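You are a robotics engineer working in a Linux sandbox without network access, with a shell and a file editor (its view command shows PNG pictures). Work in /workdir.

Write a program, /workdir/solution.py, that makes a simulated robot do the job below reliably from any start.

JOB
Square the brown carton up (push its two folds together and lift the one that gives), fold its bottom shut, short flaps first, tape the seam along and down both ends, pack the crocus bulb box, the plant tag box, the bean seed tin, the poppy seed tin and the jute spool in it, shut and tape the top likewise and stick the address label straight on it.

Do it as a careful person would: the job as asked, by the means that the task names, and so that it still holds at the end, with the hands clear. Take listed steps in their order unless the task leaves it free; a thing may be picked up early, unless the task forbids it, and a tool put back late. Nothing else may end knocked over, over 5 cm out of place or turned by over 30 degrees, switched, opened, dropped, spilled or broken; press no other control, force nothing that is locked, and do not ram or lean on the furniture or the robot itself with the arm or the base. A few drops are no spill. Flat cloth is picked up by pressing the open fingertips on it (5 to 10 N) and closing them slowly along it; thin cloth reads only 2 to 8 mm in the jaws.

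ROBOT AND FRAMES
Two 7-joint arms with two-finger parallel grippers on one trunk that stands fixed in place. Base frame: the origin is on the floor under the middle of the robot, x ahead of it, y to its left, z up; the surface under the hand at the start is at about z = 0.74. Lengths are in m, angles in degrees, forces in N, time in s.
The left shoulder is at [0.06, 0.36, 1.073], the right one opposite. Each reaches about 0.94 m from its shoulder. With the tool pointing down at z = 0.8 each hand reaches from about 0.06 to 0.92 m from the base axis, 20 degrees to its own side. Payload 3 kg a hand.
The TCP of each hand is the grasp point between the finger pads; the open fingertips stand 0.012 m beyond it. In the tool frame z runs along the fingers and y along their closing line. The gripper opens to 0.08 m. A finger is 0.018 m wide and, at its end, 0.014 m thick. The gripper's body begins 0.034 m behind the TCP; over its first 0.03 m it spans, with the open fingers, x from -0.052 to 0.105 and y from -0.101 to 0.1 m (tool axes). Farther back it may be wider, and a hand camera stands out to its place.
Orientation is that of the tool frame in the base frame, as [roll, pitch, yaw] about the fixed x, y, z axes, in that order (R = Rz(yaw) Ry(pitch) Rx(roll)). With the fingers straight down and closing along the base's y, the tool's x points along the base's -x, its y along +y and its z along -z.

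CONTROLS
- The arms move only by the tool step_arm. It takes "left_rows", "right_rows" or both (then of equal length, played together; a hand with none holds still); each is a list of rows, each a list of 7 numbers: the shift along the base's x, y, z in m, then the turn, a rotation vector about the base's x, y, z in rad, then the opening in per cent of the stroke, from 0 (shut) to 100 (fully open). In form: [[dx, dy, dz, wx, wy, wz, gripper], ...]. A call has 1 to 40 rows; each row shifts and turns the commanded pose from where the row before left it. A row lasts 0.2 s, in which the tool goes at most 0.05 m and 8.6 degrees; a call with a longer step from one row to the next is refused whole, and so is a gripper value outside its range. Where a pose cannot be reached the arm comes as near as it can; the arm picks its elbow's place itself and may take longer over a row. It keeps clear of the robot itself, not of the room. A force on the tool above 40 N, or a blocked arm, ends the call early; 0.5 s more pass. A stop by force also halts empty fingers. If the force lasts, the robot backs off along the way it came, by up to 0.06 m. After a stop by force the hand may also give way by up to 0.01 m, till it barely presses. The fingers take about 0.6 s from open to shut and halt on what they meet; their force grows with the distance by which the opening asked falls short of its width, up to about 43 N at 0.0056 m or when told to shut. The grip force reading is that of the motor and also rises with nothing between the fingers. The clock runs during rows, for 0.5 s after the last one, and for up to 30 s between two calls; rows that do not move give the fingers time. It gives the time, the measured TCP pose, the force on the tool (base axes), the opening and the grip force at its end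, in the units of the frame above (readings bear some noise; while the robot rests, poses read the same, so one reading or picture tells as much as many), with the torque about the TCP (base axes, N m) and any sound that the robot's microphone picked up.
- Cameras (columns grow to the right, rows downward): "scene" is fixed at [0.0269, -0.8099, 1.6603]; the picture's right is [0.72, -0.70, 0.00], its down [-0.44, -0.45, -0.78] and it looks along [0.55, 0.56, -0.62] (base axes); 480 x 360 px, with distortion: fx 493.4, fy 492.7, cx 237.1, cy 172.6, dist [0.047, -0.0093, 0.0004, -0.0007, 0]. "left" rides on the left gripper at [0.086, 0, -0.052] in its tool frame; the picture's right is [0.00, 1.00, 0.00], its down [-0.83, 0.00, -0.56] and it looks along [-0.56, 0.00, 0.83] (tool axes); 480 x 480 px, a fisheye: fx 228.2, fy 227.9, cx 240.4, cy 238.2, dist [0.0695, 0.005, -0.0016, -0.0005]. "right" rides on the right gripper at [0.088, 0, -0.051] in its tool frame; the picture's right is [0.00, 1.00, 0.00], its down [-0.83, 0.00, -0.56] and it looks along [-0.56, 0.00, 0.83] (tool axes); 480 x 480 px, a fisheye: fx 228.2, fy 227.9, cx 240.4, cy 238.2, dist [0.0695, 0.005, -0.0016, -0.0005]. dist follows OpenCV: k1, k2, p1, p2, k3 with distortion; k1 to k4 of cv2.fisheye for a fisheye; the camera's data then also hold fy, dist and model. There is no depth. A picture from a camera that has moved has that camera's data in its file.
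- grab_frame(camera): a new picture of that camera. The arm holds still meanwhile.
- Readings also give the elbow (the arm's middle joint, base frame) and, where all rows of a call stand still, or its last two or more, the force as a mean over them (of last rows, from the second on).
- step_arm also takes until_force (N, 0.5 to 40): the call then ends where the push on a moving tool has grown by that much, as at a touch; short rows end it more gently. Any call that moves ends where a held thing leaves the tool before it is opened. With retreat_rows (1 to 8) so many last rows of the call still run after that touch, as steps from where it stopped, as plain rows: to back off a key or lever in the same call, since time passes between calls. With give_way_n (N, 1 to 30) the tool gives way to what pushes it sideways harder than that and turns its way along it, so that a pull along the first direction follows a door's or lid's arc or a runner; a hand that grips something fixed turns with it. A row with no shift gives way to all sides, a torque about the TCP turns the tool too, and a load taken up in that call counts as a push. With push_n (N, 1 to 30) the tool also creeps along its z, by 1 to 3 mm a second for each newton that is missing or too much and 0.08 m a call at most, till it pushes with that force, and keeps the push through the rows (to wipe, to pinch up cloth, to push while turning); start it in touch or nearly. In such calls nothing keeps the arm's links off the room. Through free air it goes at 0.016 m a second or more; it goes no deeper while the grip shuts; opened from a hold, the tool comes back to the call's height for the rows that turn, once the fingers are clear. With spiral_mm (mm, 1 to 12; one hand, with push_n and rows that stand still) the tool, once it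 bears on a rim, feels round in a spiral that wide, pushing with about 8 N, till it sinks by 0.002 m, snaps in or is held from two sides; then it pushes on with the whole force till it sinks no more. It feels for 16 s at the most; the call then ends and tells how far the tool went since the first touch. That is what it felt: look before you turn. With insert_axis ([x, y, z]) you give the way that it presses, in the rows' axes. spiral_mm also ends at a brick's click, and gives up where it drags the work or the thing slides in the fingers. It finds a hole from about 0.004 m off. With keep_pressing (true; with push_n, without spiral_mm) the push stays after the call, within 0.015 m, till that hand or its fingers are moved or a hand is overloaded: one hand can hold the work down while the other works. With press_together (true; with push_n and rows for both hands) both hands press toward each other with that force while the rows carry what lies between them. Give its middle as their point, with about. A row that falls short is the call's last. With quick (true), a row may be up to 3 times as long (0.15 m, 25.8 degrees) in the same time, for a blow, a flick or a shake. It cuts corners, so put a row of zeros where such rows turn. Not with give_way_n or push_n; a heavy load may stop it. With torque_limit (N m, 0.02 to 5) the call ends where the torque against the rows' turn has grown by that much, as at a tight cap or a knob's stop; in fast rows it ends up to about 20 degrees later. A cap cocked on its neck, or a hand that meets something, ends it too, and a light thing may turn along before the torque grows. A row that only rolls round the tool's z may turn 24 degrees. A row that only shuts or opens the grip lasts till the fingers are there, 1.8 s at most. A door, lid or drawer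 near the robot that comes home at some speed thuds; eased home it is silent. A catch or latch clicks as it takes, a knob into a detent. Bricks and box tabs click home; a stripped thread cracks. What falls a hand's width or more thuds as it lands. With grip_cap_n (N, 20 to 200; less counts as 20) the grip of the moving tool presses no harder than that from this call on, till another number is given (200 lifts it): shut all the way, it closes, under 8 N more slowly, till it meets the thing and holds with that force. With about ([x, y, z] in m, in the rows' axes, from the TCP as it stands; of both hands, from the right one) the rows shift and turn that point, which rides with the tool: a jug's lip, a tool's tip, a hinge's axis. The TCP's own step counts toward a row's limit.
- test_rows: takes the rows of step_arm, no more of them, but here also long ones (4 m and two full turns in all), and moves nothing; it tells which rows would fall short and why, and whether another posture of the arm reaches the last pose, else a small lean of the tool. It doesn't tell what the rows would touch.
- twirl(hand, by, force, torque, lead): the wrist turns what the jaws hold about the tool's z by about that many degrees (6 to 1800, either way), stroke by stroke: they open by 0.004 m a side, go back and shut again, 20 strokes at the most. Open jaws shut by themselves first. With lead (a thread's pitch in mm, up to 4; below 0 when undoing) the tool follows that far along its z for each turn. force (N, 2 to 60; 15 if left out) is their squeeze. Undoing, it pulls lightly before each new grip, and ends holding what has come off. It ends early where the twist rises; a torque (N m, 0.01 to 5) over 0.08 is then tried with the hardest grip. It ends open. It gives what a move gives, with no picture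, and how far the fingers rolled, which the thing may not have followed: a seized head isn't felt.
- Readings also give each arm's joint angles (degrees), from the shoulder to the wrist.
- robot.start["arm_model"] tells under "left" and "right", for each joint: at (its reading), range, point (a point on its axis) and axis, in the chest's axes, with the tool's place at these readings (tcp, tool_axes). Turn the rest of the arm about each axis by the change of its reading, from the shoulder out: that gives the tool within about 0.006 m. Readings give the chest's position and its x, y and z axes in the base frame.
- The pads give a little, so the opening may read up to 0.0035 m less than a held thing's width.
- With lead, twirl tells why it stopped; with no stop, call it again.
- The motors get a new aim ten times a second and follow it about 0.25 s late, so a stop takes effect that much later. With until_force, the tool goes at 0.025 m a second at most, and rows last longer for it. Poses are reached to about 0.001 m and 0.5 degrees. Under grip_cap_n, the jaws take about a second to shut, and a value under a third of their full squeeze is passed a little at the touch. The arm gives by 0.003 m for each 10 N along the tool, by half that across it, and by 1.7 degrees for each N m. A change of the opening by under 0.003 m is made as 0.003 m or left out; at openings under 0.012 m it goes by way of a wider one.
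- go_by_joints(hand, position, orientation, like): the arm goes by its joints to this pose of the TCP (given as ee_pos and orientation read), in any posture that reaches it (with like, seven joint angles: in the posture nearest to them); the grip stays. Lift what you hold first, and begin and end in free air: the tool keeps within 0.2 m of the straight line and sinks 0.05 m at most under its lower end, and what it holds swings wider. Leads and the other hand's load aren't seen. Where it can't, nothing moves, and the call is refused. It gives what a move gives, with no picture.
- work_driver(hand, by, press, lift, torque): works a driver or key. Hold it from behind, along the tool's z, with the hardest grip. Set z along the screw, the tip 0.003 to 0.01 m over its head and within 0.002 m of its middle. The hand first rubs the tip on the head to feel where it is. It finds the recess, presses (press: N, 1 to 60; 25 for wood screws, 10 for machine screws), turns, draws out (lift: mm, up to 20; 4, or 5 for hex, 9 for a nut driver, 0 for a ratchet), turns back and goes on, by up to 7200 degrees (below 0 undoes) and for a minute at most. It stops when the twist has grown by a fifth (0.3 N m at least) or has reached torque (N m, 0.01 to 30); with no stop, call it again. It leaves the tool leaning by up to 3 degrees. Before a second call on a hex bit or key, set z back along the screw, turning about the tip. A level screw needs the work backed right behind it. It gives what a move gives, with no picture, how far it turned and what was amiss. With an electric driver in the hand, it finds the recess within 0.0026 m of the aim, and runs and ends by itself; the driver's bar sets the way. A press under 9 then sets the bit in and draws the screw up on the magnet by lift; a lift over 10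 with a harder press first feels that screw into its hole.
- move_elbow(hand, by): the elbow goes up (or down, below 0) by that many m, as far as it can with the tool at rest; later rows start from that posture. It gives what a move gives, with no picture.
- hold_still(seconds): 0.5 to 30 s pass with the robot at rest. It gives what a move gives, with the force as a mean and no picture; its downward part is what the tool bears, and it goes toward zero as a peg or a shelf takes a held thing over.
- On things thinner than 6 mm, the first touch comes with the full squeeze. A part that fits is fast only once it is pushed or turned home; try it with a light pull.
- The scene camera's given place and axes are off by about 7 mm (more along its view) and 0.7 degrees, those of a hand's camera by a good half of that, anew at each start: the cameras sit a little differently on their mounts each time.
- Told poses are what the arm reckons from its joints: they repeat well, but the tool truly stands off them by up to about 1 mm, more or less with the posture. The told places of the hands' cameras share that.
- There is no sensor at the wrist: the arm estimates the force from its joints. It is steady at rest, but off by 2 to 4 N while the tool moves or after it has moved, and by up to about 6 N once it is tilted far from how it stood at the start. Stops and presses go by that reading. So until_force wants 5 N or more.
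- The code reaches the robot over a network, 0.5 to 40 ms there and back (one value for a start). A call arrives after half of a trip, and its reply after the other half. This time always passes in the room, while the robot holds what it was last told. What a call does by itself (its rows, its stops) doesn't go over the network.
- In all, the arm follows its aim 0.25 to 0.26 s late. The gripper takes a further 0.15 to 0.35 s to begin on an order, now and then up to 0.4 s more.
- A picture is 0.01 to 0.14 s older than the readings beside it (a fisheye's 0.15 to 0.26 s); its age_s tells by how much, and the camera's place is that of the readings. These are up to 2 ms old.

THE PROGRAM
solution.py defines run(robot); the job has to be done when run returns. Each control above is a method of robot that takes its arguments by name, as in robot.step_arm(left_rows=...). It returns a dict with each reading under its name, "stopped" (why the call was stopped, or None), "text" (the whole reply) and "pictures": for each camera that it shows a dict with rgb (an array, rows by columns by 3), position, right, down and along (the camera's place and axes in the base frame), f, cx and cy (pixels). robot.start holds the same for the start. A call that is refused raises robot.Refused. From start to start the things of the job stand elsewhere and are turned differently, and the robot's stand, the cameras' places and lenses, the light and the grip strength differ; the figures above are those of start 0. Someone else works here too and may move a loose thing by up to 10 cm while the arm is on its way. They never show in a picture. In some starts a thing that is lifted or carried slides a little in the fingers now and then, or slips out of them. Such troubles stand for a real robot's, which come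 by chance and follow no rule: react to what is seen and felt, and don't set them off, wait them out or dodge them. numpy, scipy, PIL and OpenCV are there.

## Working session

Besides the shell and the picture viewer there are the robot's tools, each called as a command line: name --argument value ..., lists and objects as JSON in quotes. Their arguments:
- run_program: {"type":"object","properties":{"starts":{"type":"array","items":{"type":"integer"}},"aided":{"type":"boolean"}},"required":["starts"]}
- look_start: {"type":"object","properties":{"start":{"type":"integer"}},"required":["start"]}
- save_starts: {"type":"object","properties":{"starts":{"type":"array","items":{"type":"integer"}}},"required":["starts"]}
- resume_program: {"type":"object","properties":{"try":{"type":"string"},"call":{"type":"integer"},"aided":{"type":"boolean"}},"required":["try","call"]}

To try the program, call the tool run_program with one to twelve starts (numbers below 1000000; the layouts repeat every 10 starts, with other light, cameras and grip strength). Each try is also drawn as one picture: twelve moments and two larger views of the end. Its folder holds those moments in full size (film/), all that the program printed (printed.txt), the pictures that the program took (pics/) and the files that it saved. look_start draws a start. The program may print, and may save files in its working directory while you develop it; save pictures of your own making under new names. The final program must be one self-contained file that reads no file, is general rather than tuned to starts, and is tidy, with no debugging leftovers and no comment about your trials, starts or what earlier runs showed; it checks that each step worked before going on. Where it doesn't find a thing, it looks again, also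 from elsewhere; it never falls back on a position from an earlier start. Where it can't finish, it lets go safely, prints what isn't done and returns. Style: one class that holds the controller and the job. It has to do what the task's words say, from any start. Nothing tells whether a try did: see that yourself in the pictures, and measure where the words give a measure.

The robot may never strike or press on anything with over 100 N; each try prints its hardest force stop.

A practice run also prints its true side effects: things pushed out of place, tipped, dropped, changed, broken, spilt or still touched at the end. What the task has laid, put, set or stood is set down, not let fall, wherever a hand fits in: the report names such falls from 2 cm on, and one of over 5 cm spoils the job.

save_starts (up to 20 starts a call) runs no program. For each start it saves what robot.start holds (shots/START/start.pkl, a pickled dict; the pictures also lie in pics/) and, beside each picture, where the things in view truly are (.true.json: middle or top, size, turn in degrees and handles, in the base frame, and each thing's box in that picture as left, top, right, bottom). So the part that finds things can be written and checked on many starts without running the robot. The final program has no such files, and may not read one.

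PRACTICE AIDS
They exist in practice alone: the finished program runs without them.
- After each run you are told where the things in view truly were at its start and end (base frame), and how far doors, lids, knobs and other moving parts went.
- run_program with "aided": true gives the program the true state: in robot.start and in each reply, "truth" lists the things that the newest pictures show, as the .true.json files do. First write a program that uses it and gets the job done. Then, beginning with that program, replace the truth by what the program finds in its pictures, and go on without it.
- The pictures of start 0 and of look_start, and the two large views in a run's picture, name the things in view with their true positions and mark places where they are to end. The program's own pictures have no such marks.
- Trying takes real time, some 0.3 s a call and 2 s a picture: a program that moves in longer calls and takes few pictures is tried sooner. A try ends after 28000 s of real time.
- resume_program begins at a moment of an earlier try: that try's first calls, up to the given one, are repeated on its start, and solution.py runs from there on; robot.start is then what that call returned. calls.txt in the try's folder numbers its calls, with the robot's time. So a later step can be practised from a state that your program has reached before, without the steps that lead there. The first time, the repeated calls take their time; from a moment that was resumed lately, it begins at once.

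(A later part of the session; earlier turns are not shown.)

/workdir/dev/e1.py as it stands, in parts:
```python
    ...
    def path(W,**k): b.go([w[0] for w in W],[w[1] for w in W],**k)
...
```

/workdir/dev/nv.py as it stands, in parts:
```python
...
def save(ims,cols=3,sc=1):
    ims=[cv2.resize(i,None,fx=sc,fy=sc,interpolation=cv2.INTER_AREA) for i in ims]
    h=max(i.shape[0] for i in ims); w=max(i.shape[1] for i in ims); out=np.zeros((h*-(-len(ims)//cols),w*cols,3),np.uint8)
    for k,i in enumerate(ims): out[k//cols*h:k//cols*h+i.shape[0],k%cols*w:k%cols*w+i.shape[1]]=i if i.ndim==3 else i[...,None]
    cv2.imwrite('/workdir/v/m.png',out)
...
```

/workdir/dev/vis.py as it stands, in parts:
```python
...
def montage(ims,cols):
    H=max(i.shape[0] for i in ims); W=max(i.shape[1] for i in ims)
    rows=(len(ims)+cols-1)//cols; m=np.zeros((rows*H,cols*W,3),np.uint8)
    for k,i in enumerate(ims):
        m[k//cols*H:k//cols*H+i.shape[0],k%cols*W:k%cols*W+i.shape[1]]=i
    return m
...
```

```bash
cd /workdir; cat src/b_vision.py
```

```text
# What the cameras see. A view is a hand camera's place, turn, lens and colours, the colours being
# scaled so that the table is white. A frame is a view redrawn as by a pinhole aimed at one thing.

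# Hue, its leeway, and the least chroma.
HUES = {"card": (52, 21, 0.15), "jute spool": (52, 21, 0.16), "crocus bulb box": (-72, 35, 0.2),
        "plant tag box": (85, 14, 0.22), "bean seed tin": (155, 25, 0.22),
        "poppy seed tin": (-5, 25, 0.22), "roll": (52, 24, 0.37), "green": (155, 25, 0.22)}
GRAIN = 0.0015                                  # about what a pixel covers on the table


def ramp(value, low, high):
    return np.clip((value - low) / (high - low), 0, 1)


def likeness(colours, kind):
    """How much each of these colours is like that kind of thing, from 0 to 1."""
    red, green, blue = np.moveaxis(np.log(colours + 0.035), -1, 0)
    if kind == "gun":
        return np.maximum(likeness(colours, "roll"), likeness(colours, "green"))
    if kind == "black":
        return ramp(green, -0.9, -1.4) * ramp(red - blue, 0.15, 0.05)
    if kind == "white":
        return ramp(green, -0.7, -0.3) * ramp(red - blue, 0.3, 0.15)
    if kind == "tape":
        return ramp(red - blue, 0.55, 0.65)
    if kind == "floor":
        return ramp(red - blue, -0.06, -0.14)
    hue, leeway, chroma = HUES[kind]
    off = abs(wrap(np.degrees(np.arctan2(green - blue, red - green)) - hue))
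    return ramp(off / leeway, 1.3, 0.7) * ramp(np.hypot(red - green, green - blue) / chroma, 0.7, 1.3)


def view_of(hand, picture):
    turn = Rotation.from_matrix(np.column_stack([picture[key] for key in ("right", "down", "along")]))
    colours = cv2.GaussianBlur(np.float32(picture["rgb"]), (0, 0), 0.6)
    return SimpleNamespace(hand=hand, place=np.array(picture["position"]), turn=turn.as_matrix(),
                           focal=(picture["f"], picture["fy"]), centre=(picture["cx"], picture["cy"]),
                           dist=picture["dist"], colours=colours)


def balanced(view):
    """The view with its colours scaled so that the bare table is white."""
    points = patch(np.array([0.78, -0.12, TABLE]), AHEAD * 0.42, ACROSS * 1.2, 0.006)
    colours, seen = colours_at(view, points)
    colours, points = colours[seen], points[seen]
    weights = np.linalg.norm(points - view.place, axis=1) ** -3 * np.where(points[:, 0] < 0.88, 1, 0.001)
    picks = colours[np.searchsorted(np.cumsum(weights), np.linspace(0, 0.999, 999) * weights.sum())]
    for share in (94, 50):
        white = np.median(picks[picks[:, 2] >= np.percentile(picks[:, 2], share)], 0)
        picks = picks[np.ptp(np.log((picks + 1) / white), axis=1) < 0.22]
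    return altered(view, colours=view.colours / white)


def mounted(view, mount):
    """The view with its camera shifted and turned a little in its own axes."""
    return altered(view, place=view.place + view.turn @ mount[:3],
                   turn=view.turn @ Rotation.from_rotvec(mount[3:]).as_matrix())


def colours_at(view, points):
    """The colours at a grid of points, and where they are seen, clear of the hand's own fingers."""
    local = (points - view.place) @ view.turn
    radius = np.hypot(local[..., 0], local[..., 1]) + 1e-9
    angle = np.arctan2(radius, local[..., 2])
    bent = angle * np.polyval([*view.dist[::-1], 1], angle ** 2) / radius
    across, down = (local[..., axis] * bent * view.focal[axis] for axis in (0, 1))
    seen = ((np.hypot(across, down) < 245) & (np.maximum(abs(across), -down) < 234) & (down < 125)
            & ((down < 40) | (abs(across) < 62)))
    return cv2.remap(view.colours, np.float32(across + view.centre[0]),
                     np.float32(down + view.centre[1]), cv2.INTER_LINEAR), seen


def share_at(views, points, kind):
    """The mean likeness at a grid of points, over the views that see each."""
    total = count = 0
    for view in views:
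        colours, seen = colours_at(view, points)
        total, count = total + likeness(colours, kind) * seen, count + seen
    return total / np.maximum(count, 1)


def patch(middle, first, second, spacing=0.003):
    """A grid of points over the parallelogram with these two sides."""
    a, b = (np.linspace(-0.5, 0.5, int(np.linalg.norm(side) / spacing) + 2) for side in (first, second))
    return middle + a[:, None, None] * first + b[None, :, None] * second


def framed(view, parts, slack, kind, hidden=()):
    """The frame of these parts with some room round them, blind to the hidden parts."""
    corners = np.vstack(parts)
    toward = (corners.min(0) + corners.max(0)) / 2 - view.place
    turn = pointing(toward, view.turn[:, 0])
    local = (corners - view.place) @ turn
    spread = abs(local[:, :2] / np.maximum(local[:, 2:], 0.02)).max() + slack / np.linalg.norm(toward)
    focal = min(240, 750 * np.linalg.norm(toward))
    half = int(focal * min(spread, 1.5)) + 12
    rays = patch(turn[:, 2] * focal, 2 * half * turn[:, 1], 2 * half * turn[:, 0], 1.0001)
    colours, seen = colours_at(view, view.place + rays)
    like = np.float32(likeness(colours, kind))
    like = np.maximum(like, binary_erosion(binary_fill_holes(like > 0.5), iterations=2))
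    shaded = ramp(colours[..., 2], 0.2, 0.12) * (kind != "black")
    if kind != "black":
        colours = colours - 0.9 * colours.mean(2, keepdims=True)        # shadows don't move such edges
    frame = SimpleNamespace(view=view, turn=turn, focal=focal, half=half, step=half // 70 + 1,
                            colours=colours, like=like)
    hidden = [part for part in hidden if min((part - view.place) @ turn[:, 2]) > 0.02]
    frame.seen = seen & (silhouette(frame, hidden) == 0) if hidden else seen
    frame.votes = (np.maximum(2 * like - 1, shaded - 1) * frame.seen)[::frame.step, ::frame.step]
    return frame


def pixels(frame, points):
    local = (points - frame.view.place) @ frame.turn
    return frame.focal * local[:, :2] / np.maximum(local[:, 2:], 0.02) + frame.half


def silhouette(frame, parts, step=1):
    mask = np.zeros(frame.like[::step, ::step].shape, np.uint8)
    spots = np.int32(np.round(pixels(frame, np.vstack(parts)) * 16 / step))
    for part in np.split(spots, np.cumsum([len(part) for part in parts])[:-1]):
        cv2.fillConvexPoly(mask, cv2.convexHull(part), 1, shift=4)
    return mask


def overlap(frames, parts):
    """Pixels of the right colour that the parts cover, less those of the wrong one."""
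    return sum(frame.step ** 2 * frame.votes[silhouette(frame, parts, frame.step) > 0].sum()
               for frame in frames)


def outline(frame, parts):
    """Spots along the silhouette, their outward normals, and the two corners that each is between."""
    corners, mask = pixels(frame, np.vstack(parts)), binary_fill_holes(silhouette(frame, parts))
    starts = np.cumsum([0] + [len(part) for part in parts])
    hulls = [first + cv2.convexHull(np.float32(corners[first:last]), returnPoints=False).ravel()
             for first, last in zip(starts, starts[1:])]
    ends = np.vstack([np.column_stack([hull, np.roll(hull, -1)]) for hull in hulls])
    lengths = np.linalg.norm(corners[ends[:, 1]] - corners[ends[:, 0]], axis=1)
    counts = np.int32(np.minimum(lengths, 999) / 3 + 0.6)
    shares = np.concatenate([(np.arange(count) + 0.5) / max(count, 1) for count in counts])[:, None]
    ends = np.repeat(ends, counts, 0)
    ways = corners[ends[:, 1]] - corners[ends[:, 0]]
    spots = corners[ends[:, 0]] + shares * ways
    normals = ways[:, ::-1] * (1, -1) / np.linalg.norm(ways, axis=1, keepdims=True)
    beyond = np.int32(np.round(spots + 1.6 * normals))
    keep = np.all((beyond > 0) & (beyond < len(mask)), 1)
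    keep[keep] = ~mask[beyond[keep, 1], beyond[keep, 0]]
    return spots[keep], normals[keep], ends[keep]


def edges_near(frame, parts, reach):
    """Where the thing's colour ends near the parts' outline: rays in the camera's axes, the corners
    that each should pass between, and the number of spots that were in sight."""
    spots, normals, ends = outline(frame, parts)
    offsets = np.arange(-reach - 4, reach + 5)
    lines = np.float32(spots[:, None] + offsets[:, None] * normals[:, None])
    if not len(lines):
        return np.zeros((0, 3)), ends, 0
    like, colours, seen = (cv2.remap(np.float32(image), lines, None, cv2.INTER_LINEAR)
                           for image in (frame.like, frame.colours, frame.seen))
    falls = cv2.filter2D(like, -1, np.array([[1, 1, 1, 0, -1, -1, -1]]) / 3)[:, 4:-4]
    best = np.argmax(falls - 0.2 * abs(offsets[4:-4]) / reach, 1)
    rows = np.arange(len(best))[:, None]
    around = colours[rows, best[:, None] + np.arange(9)]
    inner, outer = around[:, :2].mean(1, keepdims=True), around[:, -2:].mean(1, keepdims=True)
    inside = np.sum((around - outer) * (inner - outer), 2) / (np.sum((inner - outer) ** 2, 2) + 1e-6)
    spots = spots + normals * (best - reach - 2.5 + np.clip(inside[:, 2:-2], 0, 1).sum(1))[:, None]
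    in_sight = seen.min(1) > 0.99
    found = in_sight & (falls.max(1) > 0.4)
    rays = np.column_stack([spots - frame.half, np.full(len(spots), frame.focal)])[found]
    rays *= frame.focal / np.linalg.norm(rays, axis=1, keepdims=True)
    return rays @ frame.turn.T @ frame.view.turn, ends[found], in_sight.sum()


def misses(view, corners, rays, ends):
    """By how many pixels the rays pass the edges between those corners."""
    local = (corners - view.place) @ view.turn
    normals = np.cross(local[ends[:, 0]], local[ends[:, 1]])
    return np.sum(normals * rays, 1) / np.linalg.norm(normals, axis=1)


def nudged(thing, by):
    """The thing with its figures changed by so many degrees, or grains along its own axes."""
    thing = moved(thing, by.get("x", 0) * GRAIN, by.get("y", 0) * GRAIN)
    return altered(thing, **{key: getattr(thing, key) + by[key] for key in by if key not in ("x", "y")})


def figures(thing):
    """The figures of a thing that its outline tells."""
    keys, stance = ["x", "y", "yaw"], getattr(thing, "stance", None)
    if stance == UPRIGHT:
        return keys + ["shear"] + [name for name in FLAPS if getattr(thing, name) < 75]
    return keys + ["shear"] if stance == LYING and thing.shear > 10 else keys


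def rough_fit(frames, model, guess, strides, keys):
    """Steps these figures of a thing till its model covers the most of its colour."""
    def merit(thing):
        return overlap(frames, model(thing)) - sum(
            8 * abs(getattr(thing, key) - getattr(guess, key)) for key in keys if key in FLAPS)

    best, most = guess, merit(guess)
    for stride in strides:
        for _ in range(8):
            before = best
            for key, sign in itertools.product(keys, (1, -1)):
                trial = nudged(best, {key: sign * stride})
                if (value := merit(trial)) > most:
                    best, most = trial, value
            if best is before:
                break
    return altered(best, cover=most)


def fine_fit(frames, model, thing):
    """Lays the model's outline on the edges seen. Its match is the share that lies on one."""
    keys = figures(thing)
    for reach in (8, 4, 3):
        edges = [edges_near(frame, model(thing), reach) for frame in frames]

        def errors(by):
            corners = np.vstack(model(nudged(thing, dict(zip(keys, by)))))
            return np.concatenate([misses(frame.view, corners, rays, ends)
                                   for frame, (rays, ends, _) in zip(frames, edges)] + [0.3 * by])

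        fit = least_squares(errors, np.zeros(len(keys)), loss="cauchy", f_scale=reach / 4,
                            diff_step=1e-3, max_nfev=8)
        thing = nudged(thing, dict(zip(keys, fit.x)))
    hits = np.sum(abs(fit.fun[:-len(keys)]) < 1.5)
    return altered(thing, match=hits / max(20, sum(count for _, _, count in edges)))


def fitted(views, kind, model, guesses, slack, hidden=()):
    """The best fit of a model to the views, starting from the likeliest of these guesses."""
    frames = [framed(view, [part for guess in guesses for part in model(guess)], slack, kind, hidden)
              for view in views]
    strides = [stride for stride in (24, 12, 6, 3) if stride * GRAIN <= slack]
    guesses = sorted(guesses, key=lambda guess: -overlap(frames, model(guess)))[:5]
    rough = []
    for keys in {("x", "y", "yaw"), tuple(figures(guesses[0]))}:
        rough += sorted((rough_fit(frames, model, guess, strides, keys) for guess in guesses),
                        key=lambda thing: -thing.cover)[:3]
    return best_of(fine_fit(frames, model, thing) for thing in rough)


def best_of(things, least=-1.0):
    """The thing that matches best, or None if none matches that well."""
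    return max((thing for thing in things if thing.match > least),
               key=lambda thing: thing.match, default=None)


def blobs(views, kind, height, size, but=()):
    """Places on the table where that colour shows at that height, away from the parts named."""
    points = patch(np.array([0.75, -0.14, TABLE + height]), AHEAD * 0.5, ACROSS * 1.2, 0.004)
    score = cv2.blur(share_at(views, points, kind), (round(size / 0.004),) * 2)
    for part in but:
        hull = cv2.convexHull(np.int32((part[:, 1::-1] - points[0, 0, 1::-1]) / 0.004))
        cv2.fillConvexPoly(score, hull, 0)
    while score.max() > 0.25:
        place = points[np.unravel_index(score.argmax(), score.shape)]
        yield SimpleNamespace(x=place[0], y=place[1], yaw=0.0)
        score[np.linalg.norm(points - place, axis=2) < size + 0.025] = 0


def find_blank(views):
    shape = dict(shear=2.0, stance=LYING, taped=False, **dict.fromkeys(FLAPS, 0.0))
    return best_of((fitted(views, "card", carton_parts,
                           [altered(spot, yaw=yaw, **shape) for yaw in (-90.0, -120.0, -60.0)], 0.06)
                    for spot in blobs(views, "card", 0.005, 0.22)), 0.3)


def carton_variants(carton):
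    """The shapes that a step may leave the carton in if it doesn't go as planned."""
    unfolded = dict.fromkeys(FLAPS, 0.0)
    if carton.stance == LYING:
        changes = [dict(shear=shear) for shear in (2.0, 25.0, 56.0)] + [dict(stance=UPRIGHT, shear=56.0)]
    elif carton.stance == ON_END:
        changes = [dict(stance=UPRIGHT)]
    else:
        changes = [dict(left=long, right=long, near=short, far=short)
                   for long in (-70.0, -35.0, 0.0, 50.0) for short in (0.0, 88.0) if long <= short]
        changes.append(dict.fromkeys(FLAPS, 90.0))
        if carton.left > 80 or carton.taped and carton.near < 20:
            changes.append(dict(unfolded, stance=ON_END, taped=True))
    return [carton] + [altered(carton, **change) for change in changes]


def find_carton(views, guess, doubted=False):
    found = [fitted(views, "card", carton_parts, [guess], 0.03)]
    if doubted or found[0].match < 0.65:
        shifts = list(itertools.product(np.arange(-0.12, 0.13, 0.04), repeat=2))
        for variant in carton_variants(guess):
            guesses = [altered(moved(variant, *shift), yaw=variant.yaw + turn)
                       for shift in shifts for turn in (-25, 0, 25)]
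            other = fitted(views, "card", carton_parts, guesses, 0.03)
            found.append(altered(other, match=other.match - 0.05))
    return best_of(found, 0.52)


def find_good(views, name, carton, gun, last=None):
    """A good on the table, whichever way up it is: where it was last seen, or else anywhere."""
    long, wide, high = GOODS[name]
    hidden = carton_parts(carton) + grown(gun_parts(gun))
    same_colour = {"jute spool": hidden, "bean seed tin": hidden[-3:]}.get(name, ())
    postures = [(GOODS[name], None if name.endswith("box") else 2)]
    if name.endswith("box"):
        postures += [((long, high, wide), None), ((wide, high, long), None)]
    elif name.endswith("tin"):
        postures += [((high, long, wide), 0)]

    def fits(spot):
        middle = patch(axes(spot)[0] + UP * high / 2, AHEAD * 0.02, ACROSS * 0.02)
        clear = [view for view in views if share_at([view], middle, name).mean() > 0.45]
        for size, axis in postures if clear else ():
            guesses = [SimpleNamespace(x=spot.x, y=spot.y, yaw=yaw, name=name, size=size, axis=axis)
                       for yaw in np.arange(0.0, 1 if axis == 2 else 180, 30)]
            good = fitted(clear, name, good_parts, guesses, 0.02, same_colour)
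            yield altered(good, match=good.match - 0.1 * (size != GOODS[name]))

    anywhere = (good for spot in blobs(views, name, 0.7 * high, 0.025, hidden) for good in fits(spot))
    return last and best_of(fits(last), 0.55) or best_of(anywhere, 0.55)


def find_packed(views, name, carton):
    """A good that shows inside the open carton, with the spot that it is nearest to. The spool has
    the card's own colour, and shows by its dark hole."""
    foot, along, left = axes(carton)
    points = patch(foot + UP * 0.045, along * (LONG + 0.03), left * (WIDE + 0.03), 0.002)
    ring = np.uint8(abs(np.hypot(*np.mgrid[-8:9, -8:9]) - 7) < 0.5)
    score = 0
    for view in views:
        share = cv2.blur(share_at([view], points, name), (13, 13))
        if name == "jute spool":
            light = np.log(colours_at(view, points)[0][..., 0] + 0.02)
            share *= 4 * (cv2.erode(light, ring) - cv2.blur(light, (3, 3)))
        score = np.maximum(score, share[17:-17, 17:-17])
    if score.max() < 0.5:
        return None
    offset = points[17:-17, 17:-17][np.unravel_index(score.argmax(), score.shape)] - foot
    spots = {"near": -along * 0.7, "far": along * 0.7, "left": left, "right": -left}
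    return SimpleNamespace(name=name, size=GOODS[name], axis=None if name.endswith("box") else 2,
                           spot=max(spots, key=lambda spot: spots[spot] @ offset))


def gun_colours(gun):
    """The parts of the gun that are green or orange."""
    return gun_parts(gun)[:2]


def green_bars(views):
    """Places and headings at which something like the gun's handle shows, the likeliest first."""
    points = patch(np.array([0.72, -0.36, TABLE + 0.035]), AHEAD * 0.6, ACROSS * 0.9, 0.004)
    green, grid = np.float32(share_at(views, points, "green")), np.mgrid[-17:18, -17:18] * 0.004
    scores = []
    for yaw in range(0, 180, 6):
        along, across = abs(np.tensordot(about(UP, -yaw)[:2, :2], grid, 1))
        bar = (along < 0.06) * np.select([across < 0.011, across < 0.033], [1, -0.5])
        scores.append(cv2.filter2D(green, -1, bar / np.sum(bar > 0)))
    score, yaws = np.max(scores, 0), np.argmax(scores, 0) * 6.0
    while score.max() > 0.2:
        best = np.unravel_index(score.argmax(), score.shape)
        yield SimpleNamespace(x=points[best][0], y=points[best][1], yaw=yaws[best])
        score[np.linalg.norm(points - points[best], axis=2) < 0.08] = 0


def find_gun(views, last=None):
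    """The gun, where it was last seen or else anywhere. When it lies the wrong way up, a steel
    plate covers most of its roll."""
    def fits(guesses):
        for gun in (fitted(views, "gun", gun_colours, [guess], 0.02) for guess in guesses):
            _, along, left = axes(gun)
            handle, roll = (part.mean(0) + UP * 0.012 for part in gun_colours(gun))
            patches = ((patch(handle, along * 0.1, left * 0.01), "green"),
                       (patch(roll, along * 0.08, left * 0.08), "gun"))
            handle, roll = (max(share_at([view], points, kind).mean() for view in views)
                            for points, kind in patches)
            if handle > 0.6 and (0.12 < roll < 0.55 if gun.flipped else roll > 0.4):
                yield gun

    anywhere = (moved(altered(bar, yaw=bar.yaw - half, flipped=flipped), 0.056)
                for bar in itertools.islice(green_bars(views), 3)
                for half in (0, 180) for flipped in (False, True))
    return last and best_of(fits([last]), 0.6) or best_of(fits(anywhere), 0.42)


def find_feeder(views, last=None):
    def body(label):
        return feeder_parts(label)[:1]

    if last and (found := best_of([fitted(views, "black", body, [last], 0.0)], 0.6)):
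        return found
    return best_of((fitted(views, "black", body,
                           [moved(altered(spot, yaw=yaw), -0.03) for yaw in (-30.0, 0.0, 30.0)], 0.03)
                    for spot in blobs(views, "black", 0.04, 0.11)), 0.5)


def find_label(views, last):
    """The label, if it still lies on its feeder."""
    label = find_feeder(views, last)
    if label:
        foot, along, left = axes(label)
        middle = foot + along * 0.02 + UP * LABEL_HEIGHT
        if share_at(views, patch(middle, along * 0.06, left * 0.06), "white").mean() > 0.4:
            return label
    return None


def label_on_carton(views, carton):
    """The label's angle to the seam, or None unless all of it lies on the carton's top."""
    _, along, left = axes(carton)
    top = patch(carton_top(carton), left * (WIDE - 0.01), along * (LONG - 0.01), 0.001)
    white = np.uint8(share_at(views, top, "white") > 0.5)
    white = cv2.morphologyEx(white, cv2.MORPH_OPEN, np.ones((3, 3)))
    if white.sum() < 2000:
        return None
    _, sides, angle = cv2.minAreaRect(cv2.findNonZero(white))
    whole = np.allclose(sorted(sides), (LABEL_WIDE * 1000, LABEL_LONG * 1000), atol=10)
    return wrap(angle + 90 * (sides[0] < sides[1]), 180) if whole else None


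def tape_shares(view, carton, way):
    """How much of the seam's one half, and of the wall at that end, is under tape."""
    _, along, left = axes(carton)
    top, out = carton_top(carton), along * way
    return [share_at([view], patch(middle, side, left * 0.014), "tape").mean()
            for middle, side in ((top + out * 0.057, along * 0.09),
                                 (top + out * END - UP * 0.025, UP * 0.03))]


def gun_in_hand(view, place, turn):
    """How the held gun's handle lies in the hand, from how wide it looks along its length: by how
    many degrees its nose droops about the closing line, and how deep it lies in the fingers."""
    angles = np.arange(90, 37, -0.25)[:, None]
    ways = UP * sind(angles) - AHEAD * cosd(angles)
    rays = ways[:, None] + ACROSS * np.arange(-250, 251)[:, None] / 250
    colours = colours_at(view, view.place + rays @ turn.T)[0] + 0.004
    green = cv2.blur(np.log(colours[..., 1] / colours[..., 0]), (3, 3))
    handle = np.uint8(green[:200] > np.median(green[170:, 240:260]) / 2)
    widths = np.array([np.ptp(np.flatnonzero(row)) + 1 if row.any() else 1
                       for row in cv2.morphologyEx(handle, cv2.MORPH_OPEN, np.ones((25, 9)))])
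    edge = (view.place - place) @ turn + ways[:200] * HANDLE_WIDE * 250 / widths[:, None]
    slope, depth = siegelslopes(edge[:, 2], edge[:, 0])
    return np.array([-np.degrees(np.arctan(slope)), depth])


def find_table_edge(views):
    floor = share_at(views, patch(np.array([0.55, -0.14, TABLE]), AHEAD * 0.3, ACROSS, 0.004), "floor")
    return 0.4 + 0.3 * float(np.median(floor.mean(0)))


def calibration(views, blank):
    """How each camera sits off its told place, from the flat carton's outline in several views."""
    by = np.zeros(15)

    def state(by):
        mounts = dict(zip(SIDE, by[3:].reshape(2, 6) * np.repeat([0.004, 0.007], 3)))
        x, y, yaw = (blank.x, blank.y, blank.yaw) + by[:3] * (0.01, 0.01, 1)
        return mounts, altered(blank, x=x, y=y, yaw=yaw)

    for reach in (12, 6, 3):
        mounts, parts = state(by)[0], carton_parts(state(by)[1])
        edges = [edges_near(framed(mounted(view, mounts[view.hand]), parts, 0.02, "card"), parts, reach)
                 for view in views]

        def errors(by):
            mounts, corners = state(by)[0], np.vstack(carton_parts(state(by)[1]))
            missed = [misses(mounted(view, mounts[view.hand]), corners, rays, ends)
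                      for view, (rays, ends, _) in zip(views, edges)]
            return np.concatenate([*map(np.arcsinh, missed), 5 * by[3:]])

        by = least_squares(errors, by, max_nfev=12).x
    return state(by)
```

```bash
cd /workdir; cat src/c_motion.py src/d_see.py; head -5 runs/093_start57/calls.txt | cut -c1-200; ls runs/093_start57/pics | head -6; cat dev/vis.py | head -70
```

```text
class Packer:
    """Drives both arms through the job."""

    def __init__(self, robot):
        self.robot = robot
        self.reply = robot.start
        self.aim = {hand: (*self.measured(hand), 100) for hand in SIDE}
        self.mounts = {hand: np.zeros(6) for hand in SIDE}
        self.table_edge = self.place = self.carton = self.gun = self.gun_home = self.label = None
        self.seams, self.label_angle, self.label_pressed = 0, None, False
        self.loads = {}                             # for a hand that holds a thing, where to put it back
        self.goods = {}
        self.spots = {"near": [], "far": [], "left": [], "right": []}

    # ---------------------------------------------------------------- moving

    def measured(self, hand):
        turn = Rotation.from_euler("xyz", self.reply[hand + "_orientation"], degrees=True)
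        return np.array(self.reply[hand + "_ee_pos"]), turn.as_matrix()

    def width(self, hand):
        return self.reply[hand + "_grip_width"]

    def force(self, hand):
        return np.array(self.reply[hand + "_contact_force"])

    def heard(self, sound):
        """How often the microphone picked up that sound during the last call."""
        return sum(line.count(sound) for line in self.reply["text"].splitlines()
                   if line.startswith("heard"))

    def here(self, *hands):
        return {hand: self.aim[hand] for hand in hands}

    def move(self, *stops, speed=0.04, turning=7.0, **options):
        """Goes straight from stop to stop, at so many metres and degrees a row. Tells whether a
        touch that was asked for ended it early, and raises RuntimeError if anything else did."""
        aim, rows, places = dict(self.aim), [], []
        hands = sorted({hand for stop in stops for hand in stop})
        for index, stop in enumerate(stops):
            goal = {**aim, **stop}
            ways = {hand: np.r_[goal[hand][0] - aim[hand][0],
                                Rotation.from_matrix(goal[hand][1] @ aim[hand][1].T).as_rotvec()]
                    for hand in hands}
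            count = max(max(np.linalg.norm(way[:3]) / speed,
                            np.degrees(np.linalg.norm(way[3:])) / turning) for way in ways.values())
            count = max(1, int(np.ceil(count - 1e-6)))
            rows += [{hand: [*map(float, ways[hand] / count), float(goal[hand][2])]
                      for hand in hands}] * count
            places += [index] * count
            aim = goal
        for first in range(0, len(rows), 40):
            batch = rows[first:first + 40]
            self.reply = self.robot.step_arm(
                **{hand + "_rows": [row[hand] for row in batch] for hand in hands}, **options)
            stopped = self.reply["stopped"]
            if stopped or "out of reach" in self.reply["text"]:
                for hand in hands:
                    self.aim[hand] = (*self.measured(hand), batch[0][hand][6])
                if stopped and "until_force" in options:
                    return True
                short = re.search(r"row (\d+):.*?short by ([\d.]+) m and ([\d.]+)", self.reply["text"])
                if stopped or not short or float(short[2]) > 0.012 or float(short[3]) > 6:
                    raise RuntimeError(f"a move ended early ({stopped or 'out of reach'})")
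                rest = stops[places[first + int(short[1]) - 1] + 1:]
                return bool(rest) and self.move(*rest, speed=speed, turning=turning, **options)
        self.aim = aim
        return False

    def grip(self, opening, *hands, **options):
        self.move(shifted(self.here(*hands), opening=opening), **options)

    def approach(self, stop):
        """Goes slowly to a stop that has to be reached without touching anything."""
        if self.move(stop, speed=0.005, until_force=14):
            raise RuntimeError("a hand met something on its way")

    def take(self, what, narrowest, widest, *hands, force=200):
        """Shuts the fingers, and makes sure that a thing of the right width is between them."""
        self.grip(0, *hands, grip_cap_n=force)
        if not all(narrowest < self.width(hand) < widest for hand in hands):
            raise RuntimeError(f"the {what} is not in the fingers")

    def wait(self, seconds):
        self.reply = self.robot.hold_still(seconds=seconds)

    def unwind(self, hand):
        """Brings an arm whose elbow has swung far out back to its plain posture."""
        joints = self.reply[hand + "_joint angles"]
        if abs(joints[2]) < 50 and abs(joints[4]) < 80:
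            return
        self.travel(self.raised(self.here(hand), 0.35))
        place = self.parked(hand)[hand][0] + UP * 0.05
        self.reply = self.robot.go_by_joints(hand=hand, position=place.tolist(),
                                             orientation=[180, 0, 180], like=PLAIN_POSTURE[hand])
        self.aim[hand] = (place, DOWN, self.aim[hand][2])

    def travel(self, *stops, speed=0.045):
        """Moves through free air, turning each wrist the way round that its range allows."""
        path, aim = [], dict(self.aim)
        for stop in stops:
            ends = {hand: [(pose[0], *lean_and_spin(hand, pose[1])) for pose in (aim[hand], goal)]
                    for hand, goal in stop.items()}
            count = max(max(np.linalg.norm(b[0] - a[0]) / speed,
                            (np.degrees(np.linalg.norm(b[1] - a[1])) + abs(b[2] - a[2])) / 8)
                        for a, b in ends.values())
            for share in steps(0, 1, 1 / max(count, 1)):
                path.append({})
                for hand, (a, b) in ends.items():
                    place, lean, spin = (p + share * (q - p) for p, q in zip(a, b))
                    turn = Rotation.from_rotvec(lean).as_matrix() @ about(UP, spin) @ DOWN
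                    path[-1][hand] = (place, turn, stop[hand][2])
            aim.update(stop)
        self.move(*path, path[-1], speed=speed, turning=8.3)
        for hand in path[-1]:
            self.correct_aim(hand)

    def correct_aim(self, hand):
        """Draws the noted aim of a free hand toward where it stands, as the two drift apart."""
        (place, turn, opening), (true_place, true_turn) = self.aim[hand], self.measured(hand)
        share = np.interp(np.linalg.norm(true_place - place), (0.0015, 0.004), (0.35, 1.0))
        error = Rotation.from_matrix(true_turn @ turn.T).as_rotvec()
        self.aim[hand] = (place + share * (true_place - place),
                          Rotation.from_rotvec(share * error).as_matrix() @ turn, opening)

    def raised(self, stop, height):
        """The stop with each hand lifted to at least that height over the table."""
        return {hand: (place + UP * max(0.0, TABLE + height - place[2]), turn, jaw)
                for hand, (place, turn, jaw) in stop.items()}

    def hop(self, stop, height, speed=0.045):
        """Travels to a stop by way of that height over the table."""
        self.travel(self.raised(self.here(*stop), height), self.raised(stop, height), stop,
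                    speed=speed)

    def parked(self, hand, *poses):
        """A stop out of the way of the other hand, also when that one goes to these poses."""
        side = SIDE[hand]
        aside = max([0.34 - 0.12 * side] + [0.36 + side * pose[0][1] for pose in poses])
        return {hand: (np.array([0.64, side * aside, TABLE + 0.32]), DOWN, 100)}

    def put_down(self, hand, pose, height=0.24):
        """Sets what the hand holds down in that pose, lets go, and rises."""
        laying = {hand: (*pose[:2], 0)}
        self.move(shifted(self.here(hand), UP * 0.03), speed=0.012)
        self.hop(shifted(laying, UP * 0.04), height, speed=0.03)
        self.move(laying, speed=0.005, until_force=14)
        self.grip(min(100, (self.width(hand) + 0.012) / STROKE * 100), hand)
        del self.loads[hand]
        self.move(self.raised(self.here(hand), 0.24), speed=0.025)

    def withdraw(self, hand):
        """After a mishap: puts back what the hand holds, or lets go and backs away."""
        if hand in self.loads:
            self.move(self.here(hand), self.here(hand), self.here(hand))
            if self.width(hand) > 0.012:
                self.put_down(hand, self.loads[hand])
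            self.loads.pop(hand, None)
        self.grip(max(self.aim[hand][2], 30), hand)
        self.move(drawn_back(self.here(hand), 0.04), speed=0.012)
        self.move(self.raised(self.here(hand), 0.3), speed=0.025)

    # ---------------------------------------------------------------- looking

    def look(self, *hands):
        pictures = {hand: self.robot.grab_frame(camera=hand)["pictures"][hand] for hand in hands}
        return [balanced(mounted(view_of(hand, pictures[hand]), self.mounts[hand])) for hand in hands]

    @staticmethod
    def overlook(thing, height):
        """Both hands over a thing, with their cameras looking at it from either side."""
        middle = np.clip(axes(thing)[0], (0.6, -0.21, TABLE), (0.66, 0.1, TABLE))
        return {hand: (middle + ACROSS * side * 0.12 + UP * height,
                       pointing(-UP, ACROSS * side), 100) for hand, side in SIDE.items()}

    def look_out(self, places):
        self.hop({hand: (np.array([*place, TABLE + 0.34]), DOWN, 100)
                  for hand, place in zip(SIDE, places)}, 0.3)
        return self.look(*SIDE)

    def seek(self, what, views, find, otherwise=None):
        """Finds a thing in these views, or else looks for it from one place after another."""
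        found = map(find, itertools.chain([views], map(self.look_out, LOOKOUTS)))
        if thing := next(filter(None, found), otherwise):
            return thing
        raise RuntimeError(f"the {what} is nowhere to be seen")

    def survey(self):
        """Finds the flat carton, calibrates the cameras on it, and finds all else."""
        self.mounts = {hand: np.zeros(6) for hand in SIDE}
        views = self.look_out(LOOKOUTS[0])
        blank = self.seek("carton", views, find_blank)
        for height in (0.34, 0.2):
            self.travel(self.overlook(blank, height))
            views += self.look(*SIDE)
        blank = self.seek("carton", views, find_blank)
        self.mounts, blank = calibration(views, blank)
        views = [mounted(view, self.mounts[view.hand]) for view in views]
        self.table_edge = find_table_edge(views)
        self.see_things(views[:4], blank, GOODS)
        self.choose_place()
        self.carton = blank

    def see_things(self, views, carton, names):
        """Finds the gun, the label feeder and these goods, of which some may be in the carton."""
        self.gun = self.seek("tape gun", views, lambda views: find_gun(views, self.gun))
        self.label = self.seek("label feeder", views, find_feeder)
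        for name in list(names):
            packed = carton.taped and find_packed(views[:2], name, carton)
            self.goods[name] = self.seek(
                name, views, lambda views: find_good(views, name, carton, self.gun), packed)
            if spot := getattr(self.goods[name], "spot", None):
                self.spots[spot].append(self.goods.pop(name))

    def see_carton(self, guess, doubted=False):
        """Looks at the carton from over it, and notes how it stands and how its flaps are."""
        self.carton = guess
        top = max(part[:, 2].max() for part in carton_parts(guess)) - TABLE
        top = max(top, 0.26 * doubted)
        self.travel(self.raised(self.here(*SIDE), top + 0.04))
        for hand in SIDE:
            self.unwind(hand)
        self.travel(self.overlook(guess, np.clip(top + 0.13, 0.28, 0.42)))
        views = self.look(*SIDE)
        self.carton = self.seek("carton", views, lambda views: find_carton(views, guess, doubted))
        if self.seams == 2:
            self.label_angle = label_on_carton(views, self.carton)
        return views

    def see_tape(self):
        """Whether tape runs along the seam and down both ends."""
        carton = self.carton
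        _, along, left = axes(carton)
        top = carton_top(carton)
        self.hop({LEFT: (top - along * 0.15 + UP * 0.08, pointing(-UP, -along), 100),
                  RIGHT: (top + along * 0.14 - left * 0.03 + UP * 0.09,
                          pointing(-UP, 1.5 * along - left), 100)},
                 top[2] - TABLE + 0.08)
        return all(min(tape_shares(view, carton, -SIDE[view.hand])) > 0.88 for view in self.look(*SIDE))

    def see_near(self, what, hand, find):
        """Finds a thing that the hand is about to take, in that hand's view."""
        thing = find(self.look(hand))
        if not thing:
            raise RuntimeError(f"the {what} is no longer where it was")
        return thing

1 2.3 s step_arm
2 2.4 s grab_frame
3 2.4 s grab_frame
4 7.1 s step_arm
5 7.1 s grab_frame
000_left.json
000_left.png
000_right.json
000_right.png
000_scene.json
000_scene.png
import numpy as np, cv2, json, sys, glob, os
def load(path):
    d=json.load(open(path[:-4]+'.json')); d={k:(np.array(v) if isinstance(v,list) else v) for k,v in d.items()}
    d['rgb']=cv2.imread(path)[:,:,::-1].copy(); return d
def proj(c,P):
    P=np.asarray(P,float); Q=P-c['position']
    x,y,z=Q@c['right'],Q@c['down'],Q@c['along']
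    k=c['dist']
    if c['model']=='fisheye':
        r=np.hypot(x,y); t=np.arctan2(r,z); t2=t*t
        s=t*(1+t2*(k[0]+t2*(k[1]+t2*(k[2]+t2*k[3]))))/np.maximum(r,1e-12)
        u,v=x*s,y*s
    else:
        a,b=x/z,y/z; r2=a*a+b*b; f=1+r2*(k[0]+r2*(k[1]+r2*k[4]))
        u=a*f+2*k[2]*a*b+k[3]*(r2+2*a*a); v=b*f+k[2]*(r2+2*b*b)+2*k[3]*a*b
    return np.stack([c['f']*u+c['cx'],c['fy']*v+c['cy']],-1)
def ray(c,uv):
    uv=np.asarray(uv,float); a=(uv[...,0]-c['cx'])/c['f']; b=(uv[...,1]-c['cy'])/c['fy']; k=c['dist']
    if c['model']=='fisheye':
        d=np.hypot(a,b); t=d.copy()
        for _ in range(20):
            t2=t*t; t=d/(1+t2*(k[0]+t2*(k[1]+t2*(k[2]+t2*k[3]))))
        s=np.sin(t)/np.maximum(d,1e-12); x,y,z=a*s,b*s,np.cos(t)
    else:
        x,y=a.copy(),b.copy()
        for _ in range(20):
            r2=x*x+y*y; f=1+r2*(k[0]+r2*(k[1]+r2*k[4]))
            x,y=(a-2*k[2]*x*y-k[3]*(r2+2*x*x))/f,(b-k[2]*(r2+2*y*y)-2*k[3]*x*y)/f
        z=np.ones_like(x)
    return x[...,None]*c['right']+y[...,None]*c['down']+z[...,None]*c['along']
def onz(c,uv,z):
    d=ray(c,uv); return c['position']+d*((z-c['position'][2])/d[...,2])[...,None]
def ortho(c,o,ex,ey,w,h,res):
    X,Y=np.meshgrid((np.arange(round(w/res))+.5)*res-w/2,(np.arange(round(h/res))+.5)*res-h/2)
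    P=np.array(o)+X[...,None]*np.array(ex,float)+Y[...,None]*np.array(ey,float)
    uv=proj(c,P).astype(np.float32)
    return cv2.remap(c['rgb'],uv[...,0],uv[...,1],cv2.INTER_CUBIC)
def save(n,im,s=1):
    if s!=1: im=cv2.resize(im,None,fx=s,fy=s,interpolation=cv2.INTER_CUBIC if s>1 else cv2.INTER_AREA)
    cv2.imwrite('/workdir/v/'+n+'.png',np.ascontiguousarray(im[:,:,::-1]))
def montage(ims,cols):
    H=max(i.shape[0] for i in ims); W=max(i.shape[1] for i in ims)
    rows=(len(ims)+cols-1)//cols; m=np.zeros((rows*H,cols*W,3),np.uint8)
    for k,i in enumerate(ims):
        m[k//cols*H:k//cols*H+i.shape[0],k%cols*W:k%cols*W+i.shape[1]]=i
    return m
def grid(im,x0,y0,res,step):
    im=im.copy();H,W=im.shape[:2]
    for x in np.arange(-1.5,1.5,step):
        u=int((x-x0)/res+W/2)
        if 0<=u<W: im[::3,u]=(0,255,255); cv2.putText(im,'%d'%round(x*1000),(u+2,12),0,0.45,(255,255,0),1)
    for y in np.arange(-1.5,1.5,step):
        v=int(-(y-y0)/res+H/2)
        if 0<=v<H: im[v,::3]=(0,255,255); cv2.putText(im,'%d'%round(y*1000),(2,v-2),0,0.45,(255,255,0),1)
    return im
if __name__=='__main__':
    # vis.py run cols scale [filter...]
    run=sorted(glob.glob('/workdir/runs/%s*'%sys.argv[1]))[-1] if sys.argv[1]!='last' else sorted(glob.glob('/workdir/runs/*'),key=os.path.getmtime)[-1]
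    fs=[f for f in sorted(glob.glob(run+'/pics/*.png')) if not os.path.basename(f).startswith('000')]
    if len(sys.argv)>4: fs=eval('fs[%s]'%sys.argv[4])
    ims=[]
    for f in fs:
        im=cv2.imread(f)[:,:,::-1].copy(); cv2.putText(im,os.path.basename(f)[:-4],(4,14),0,0.5,(255,255,0),1); ims.append(im)
    print(run,[os.path.basename(f)[:-4] for f in fs])
    save('m',montage(ims,int(sys.argv[2])),float(sys.argv[3]))
```

```bash
cd /workdir; ls runs/093_start57/pics | grep png | tr '\n' ' '; echo; sed -n 195,330p runs/093_start57/calls.txt | cut -c1-70 | paste - - - | column -t | cut -c1-200 | head -50
```

```text
000_left.png 000_right.png 000_scene.png 002_left.png 003_right.png 006_left.png 007_right.png 009_left.png 010_right.png 013_right.png 015_right.png 041_left.png 042_right.png 054_left.png 055_right.png 079_left.png 080_right.png 093_left.png 094_right.png 109_left.png 110_right.png 120_left.png 121_right.png 126_right.png 128_right.png 135_right.png 138_right.png 189_right.png 192_left.png 193_right.png 196_left.png 197_right.png 209_left.png 210_right.png 222_left.png 223_right.png 230_left.png 231_right.png 233_left.png 235_left.png 247_left.png 248_right.png 250_left.png 252_left.png 264_left.png 265_right.png 274_left.png 275_right.png 278_left.png 279_right.png 281_left.png 282_right.png 284_left.png 286_left.png 298_left.png 299_right.png 301_left.png 303_left.png 319_left.png 320_right.png 322_left.png 323_right.png 333_left.png 334_right.png 336_right.png 345_left.png 346_right.png 349_left.png 350_right.png 352_left.png 353_right.png 355_right.png 364_left.png 365_right.png 368_left.png 369_right.png 371_left.png 372_right.png 374_left.png 375_right.png 377_left.png 378_right.png 380_left.png 381_right.png 383_left.png 385_left.png 397_left.png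 398_right.png 400_right.png 402_right.png 413_left.png 414_right.png 424_left.png 425_right.png 434_left.png 435_right.png 451_left.png 452_right.png 461_left.png 462_right.png 470_left.png 471_right.png 476_right.png 478_right.png 484_right.png 487_right.png 536_right.png 539_left.png 540_right.png 543_left.png 544_right.png 550_left.png 551_right.png 553_right.png 574_left.png 575_right.png 591_left.png 592_right.png 594_right.png 603_left.png 604_right.png 606_left.png 607_right.png bash: column: command not found
```

```bash
cd /workdir; cat > dev/mont.py <<'E'
import sys, glob, cv2, numpy as np
sys.path.insert(0,'dev'); from vis import save, montage
# mont.py RUN cols scale crop(x0,y0,x1,y1 or -) names...
run=sorted(glob.glob('runs/%s*'%sys.argv[1]))[-1]
ims=[]
for n in sys.argv[5:]:
    f=glob.glob(run+'/pics/%s_*.png'%n)[0]
    im=cv2.imread(f)[:,:,::-1].copy()
    if sys.argv[4]!='-':
        x0,y0,x1,y1=map(int,sys.argv[4].split(',')); im=im[y0:y1,x0:x1].copy()
    cv2.putText(im,f.split('/')[-1][:-4],(4,14),0,0.5,(255,255,0),1); ims.append(im)
save('m',montage(ims,int(sys.argv[2])),float(sys.argv[3]))
E
python3 dev/mont.py 093_start57 4 0.95 40,0,440,330 247 250 252 264 265 274 275 281 284 286 298 299 301 303 319 320
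```

```text
(no output)
```

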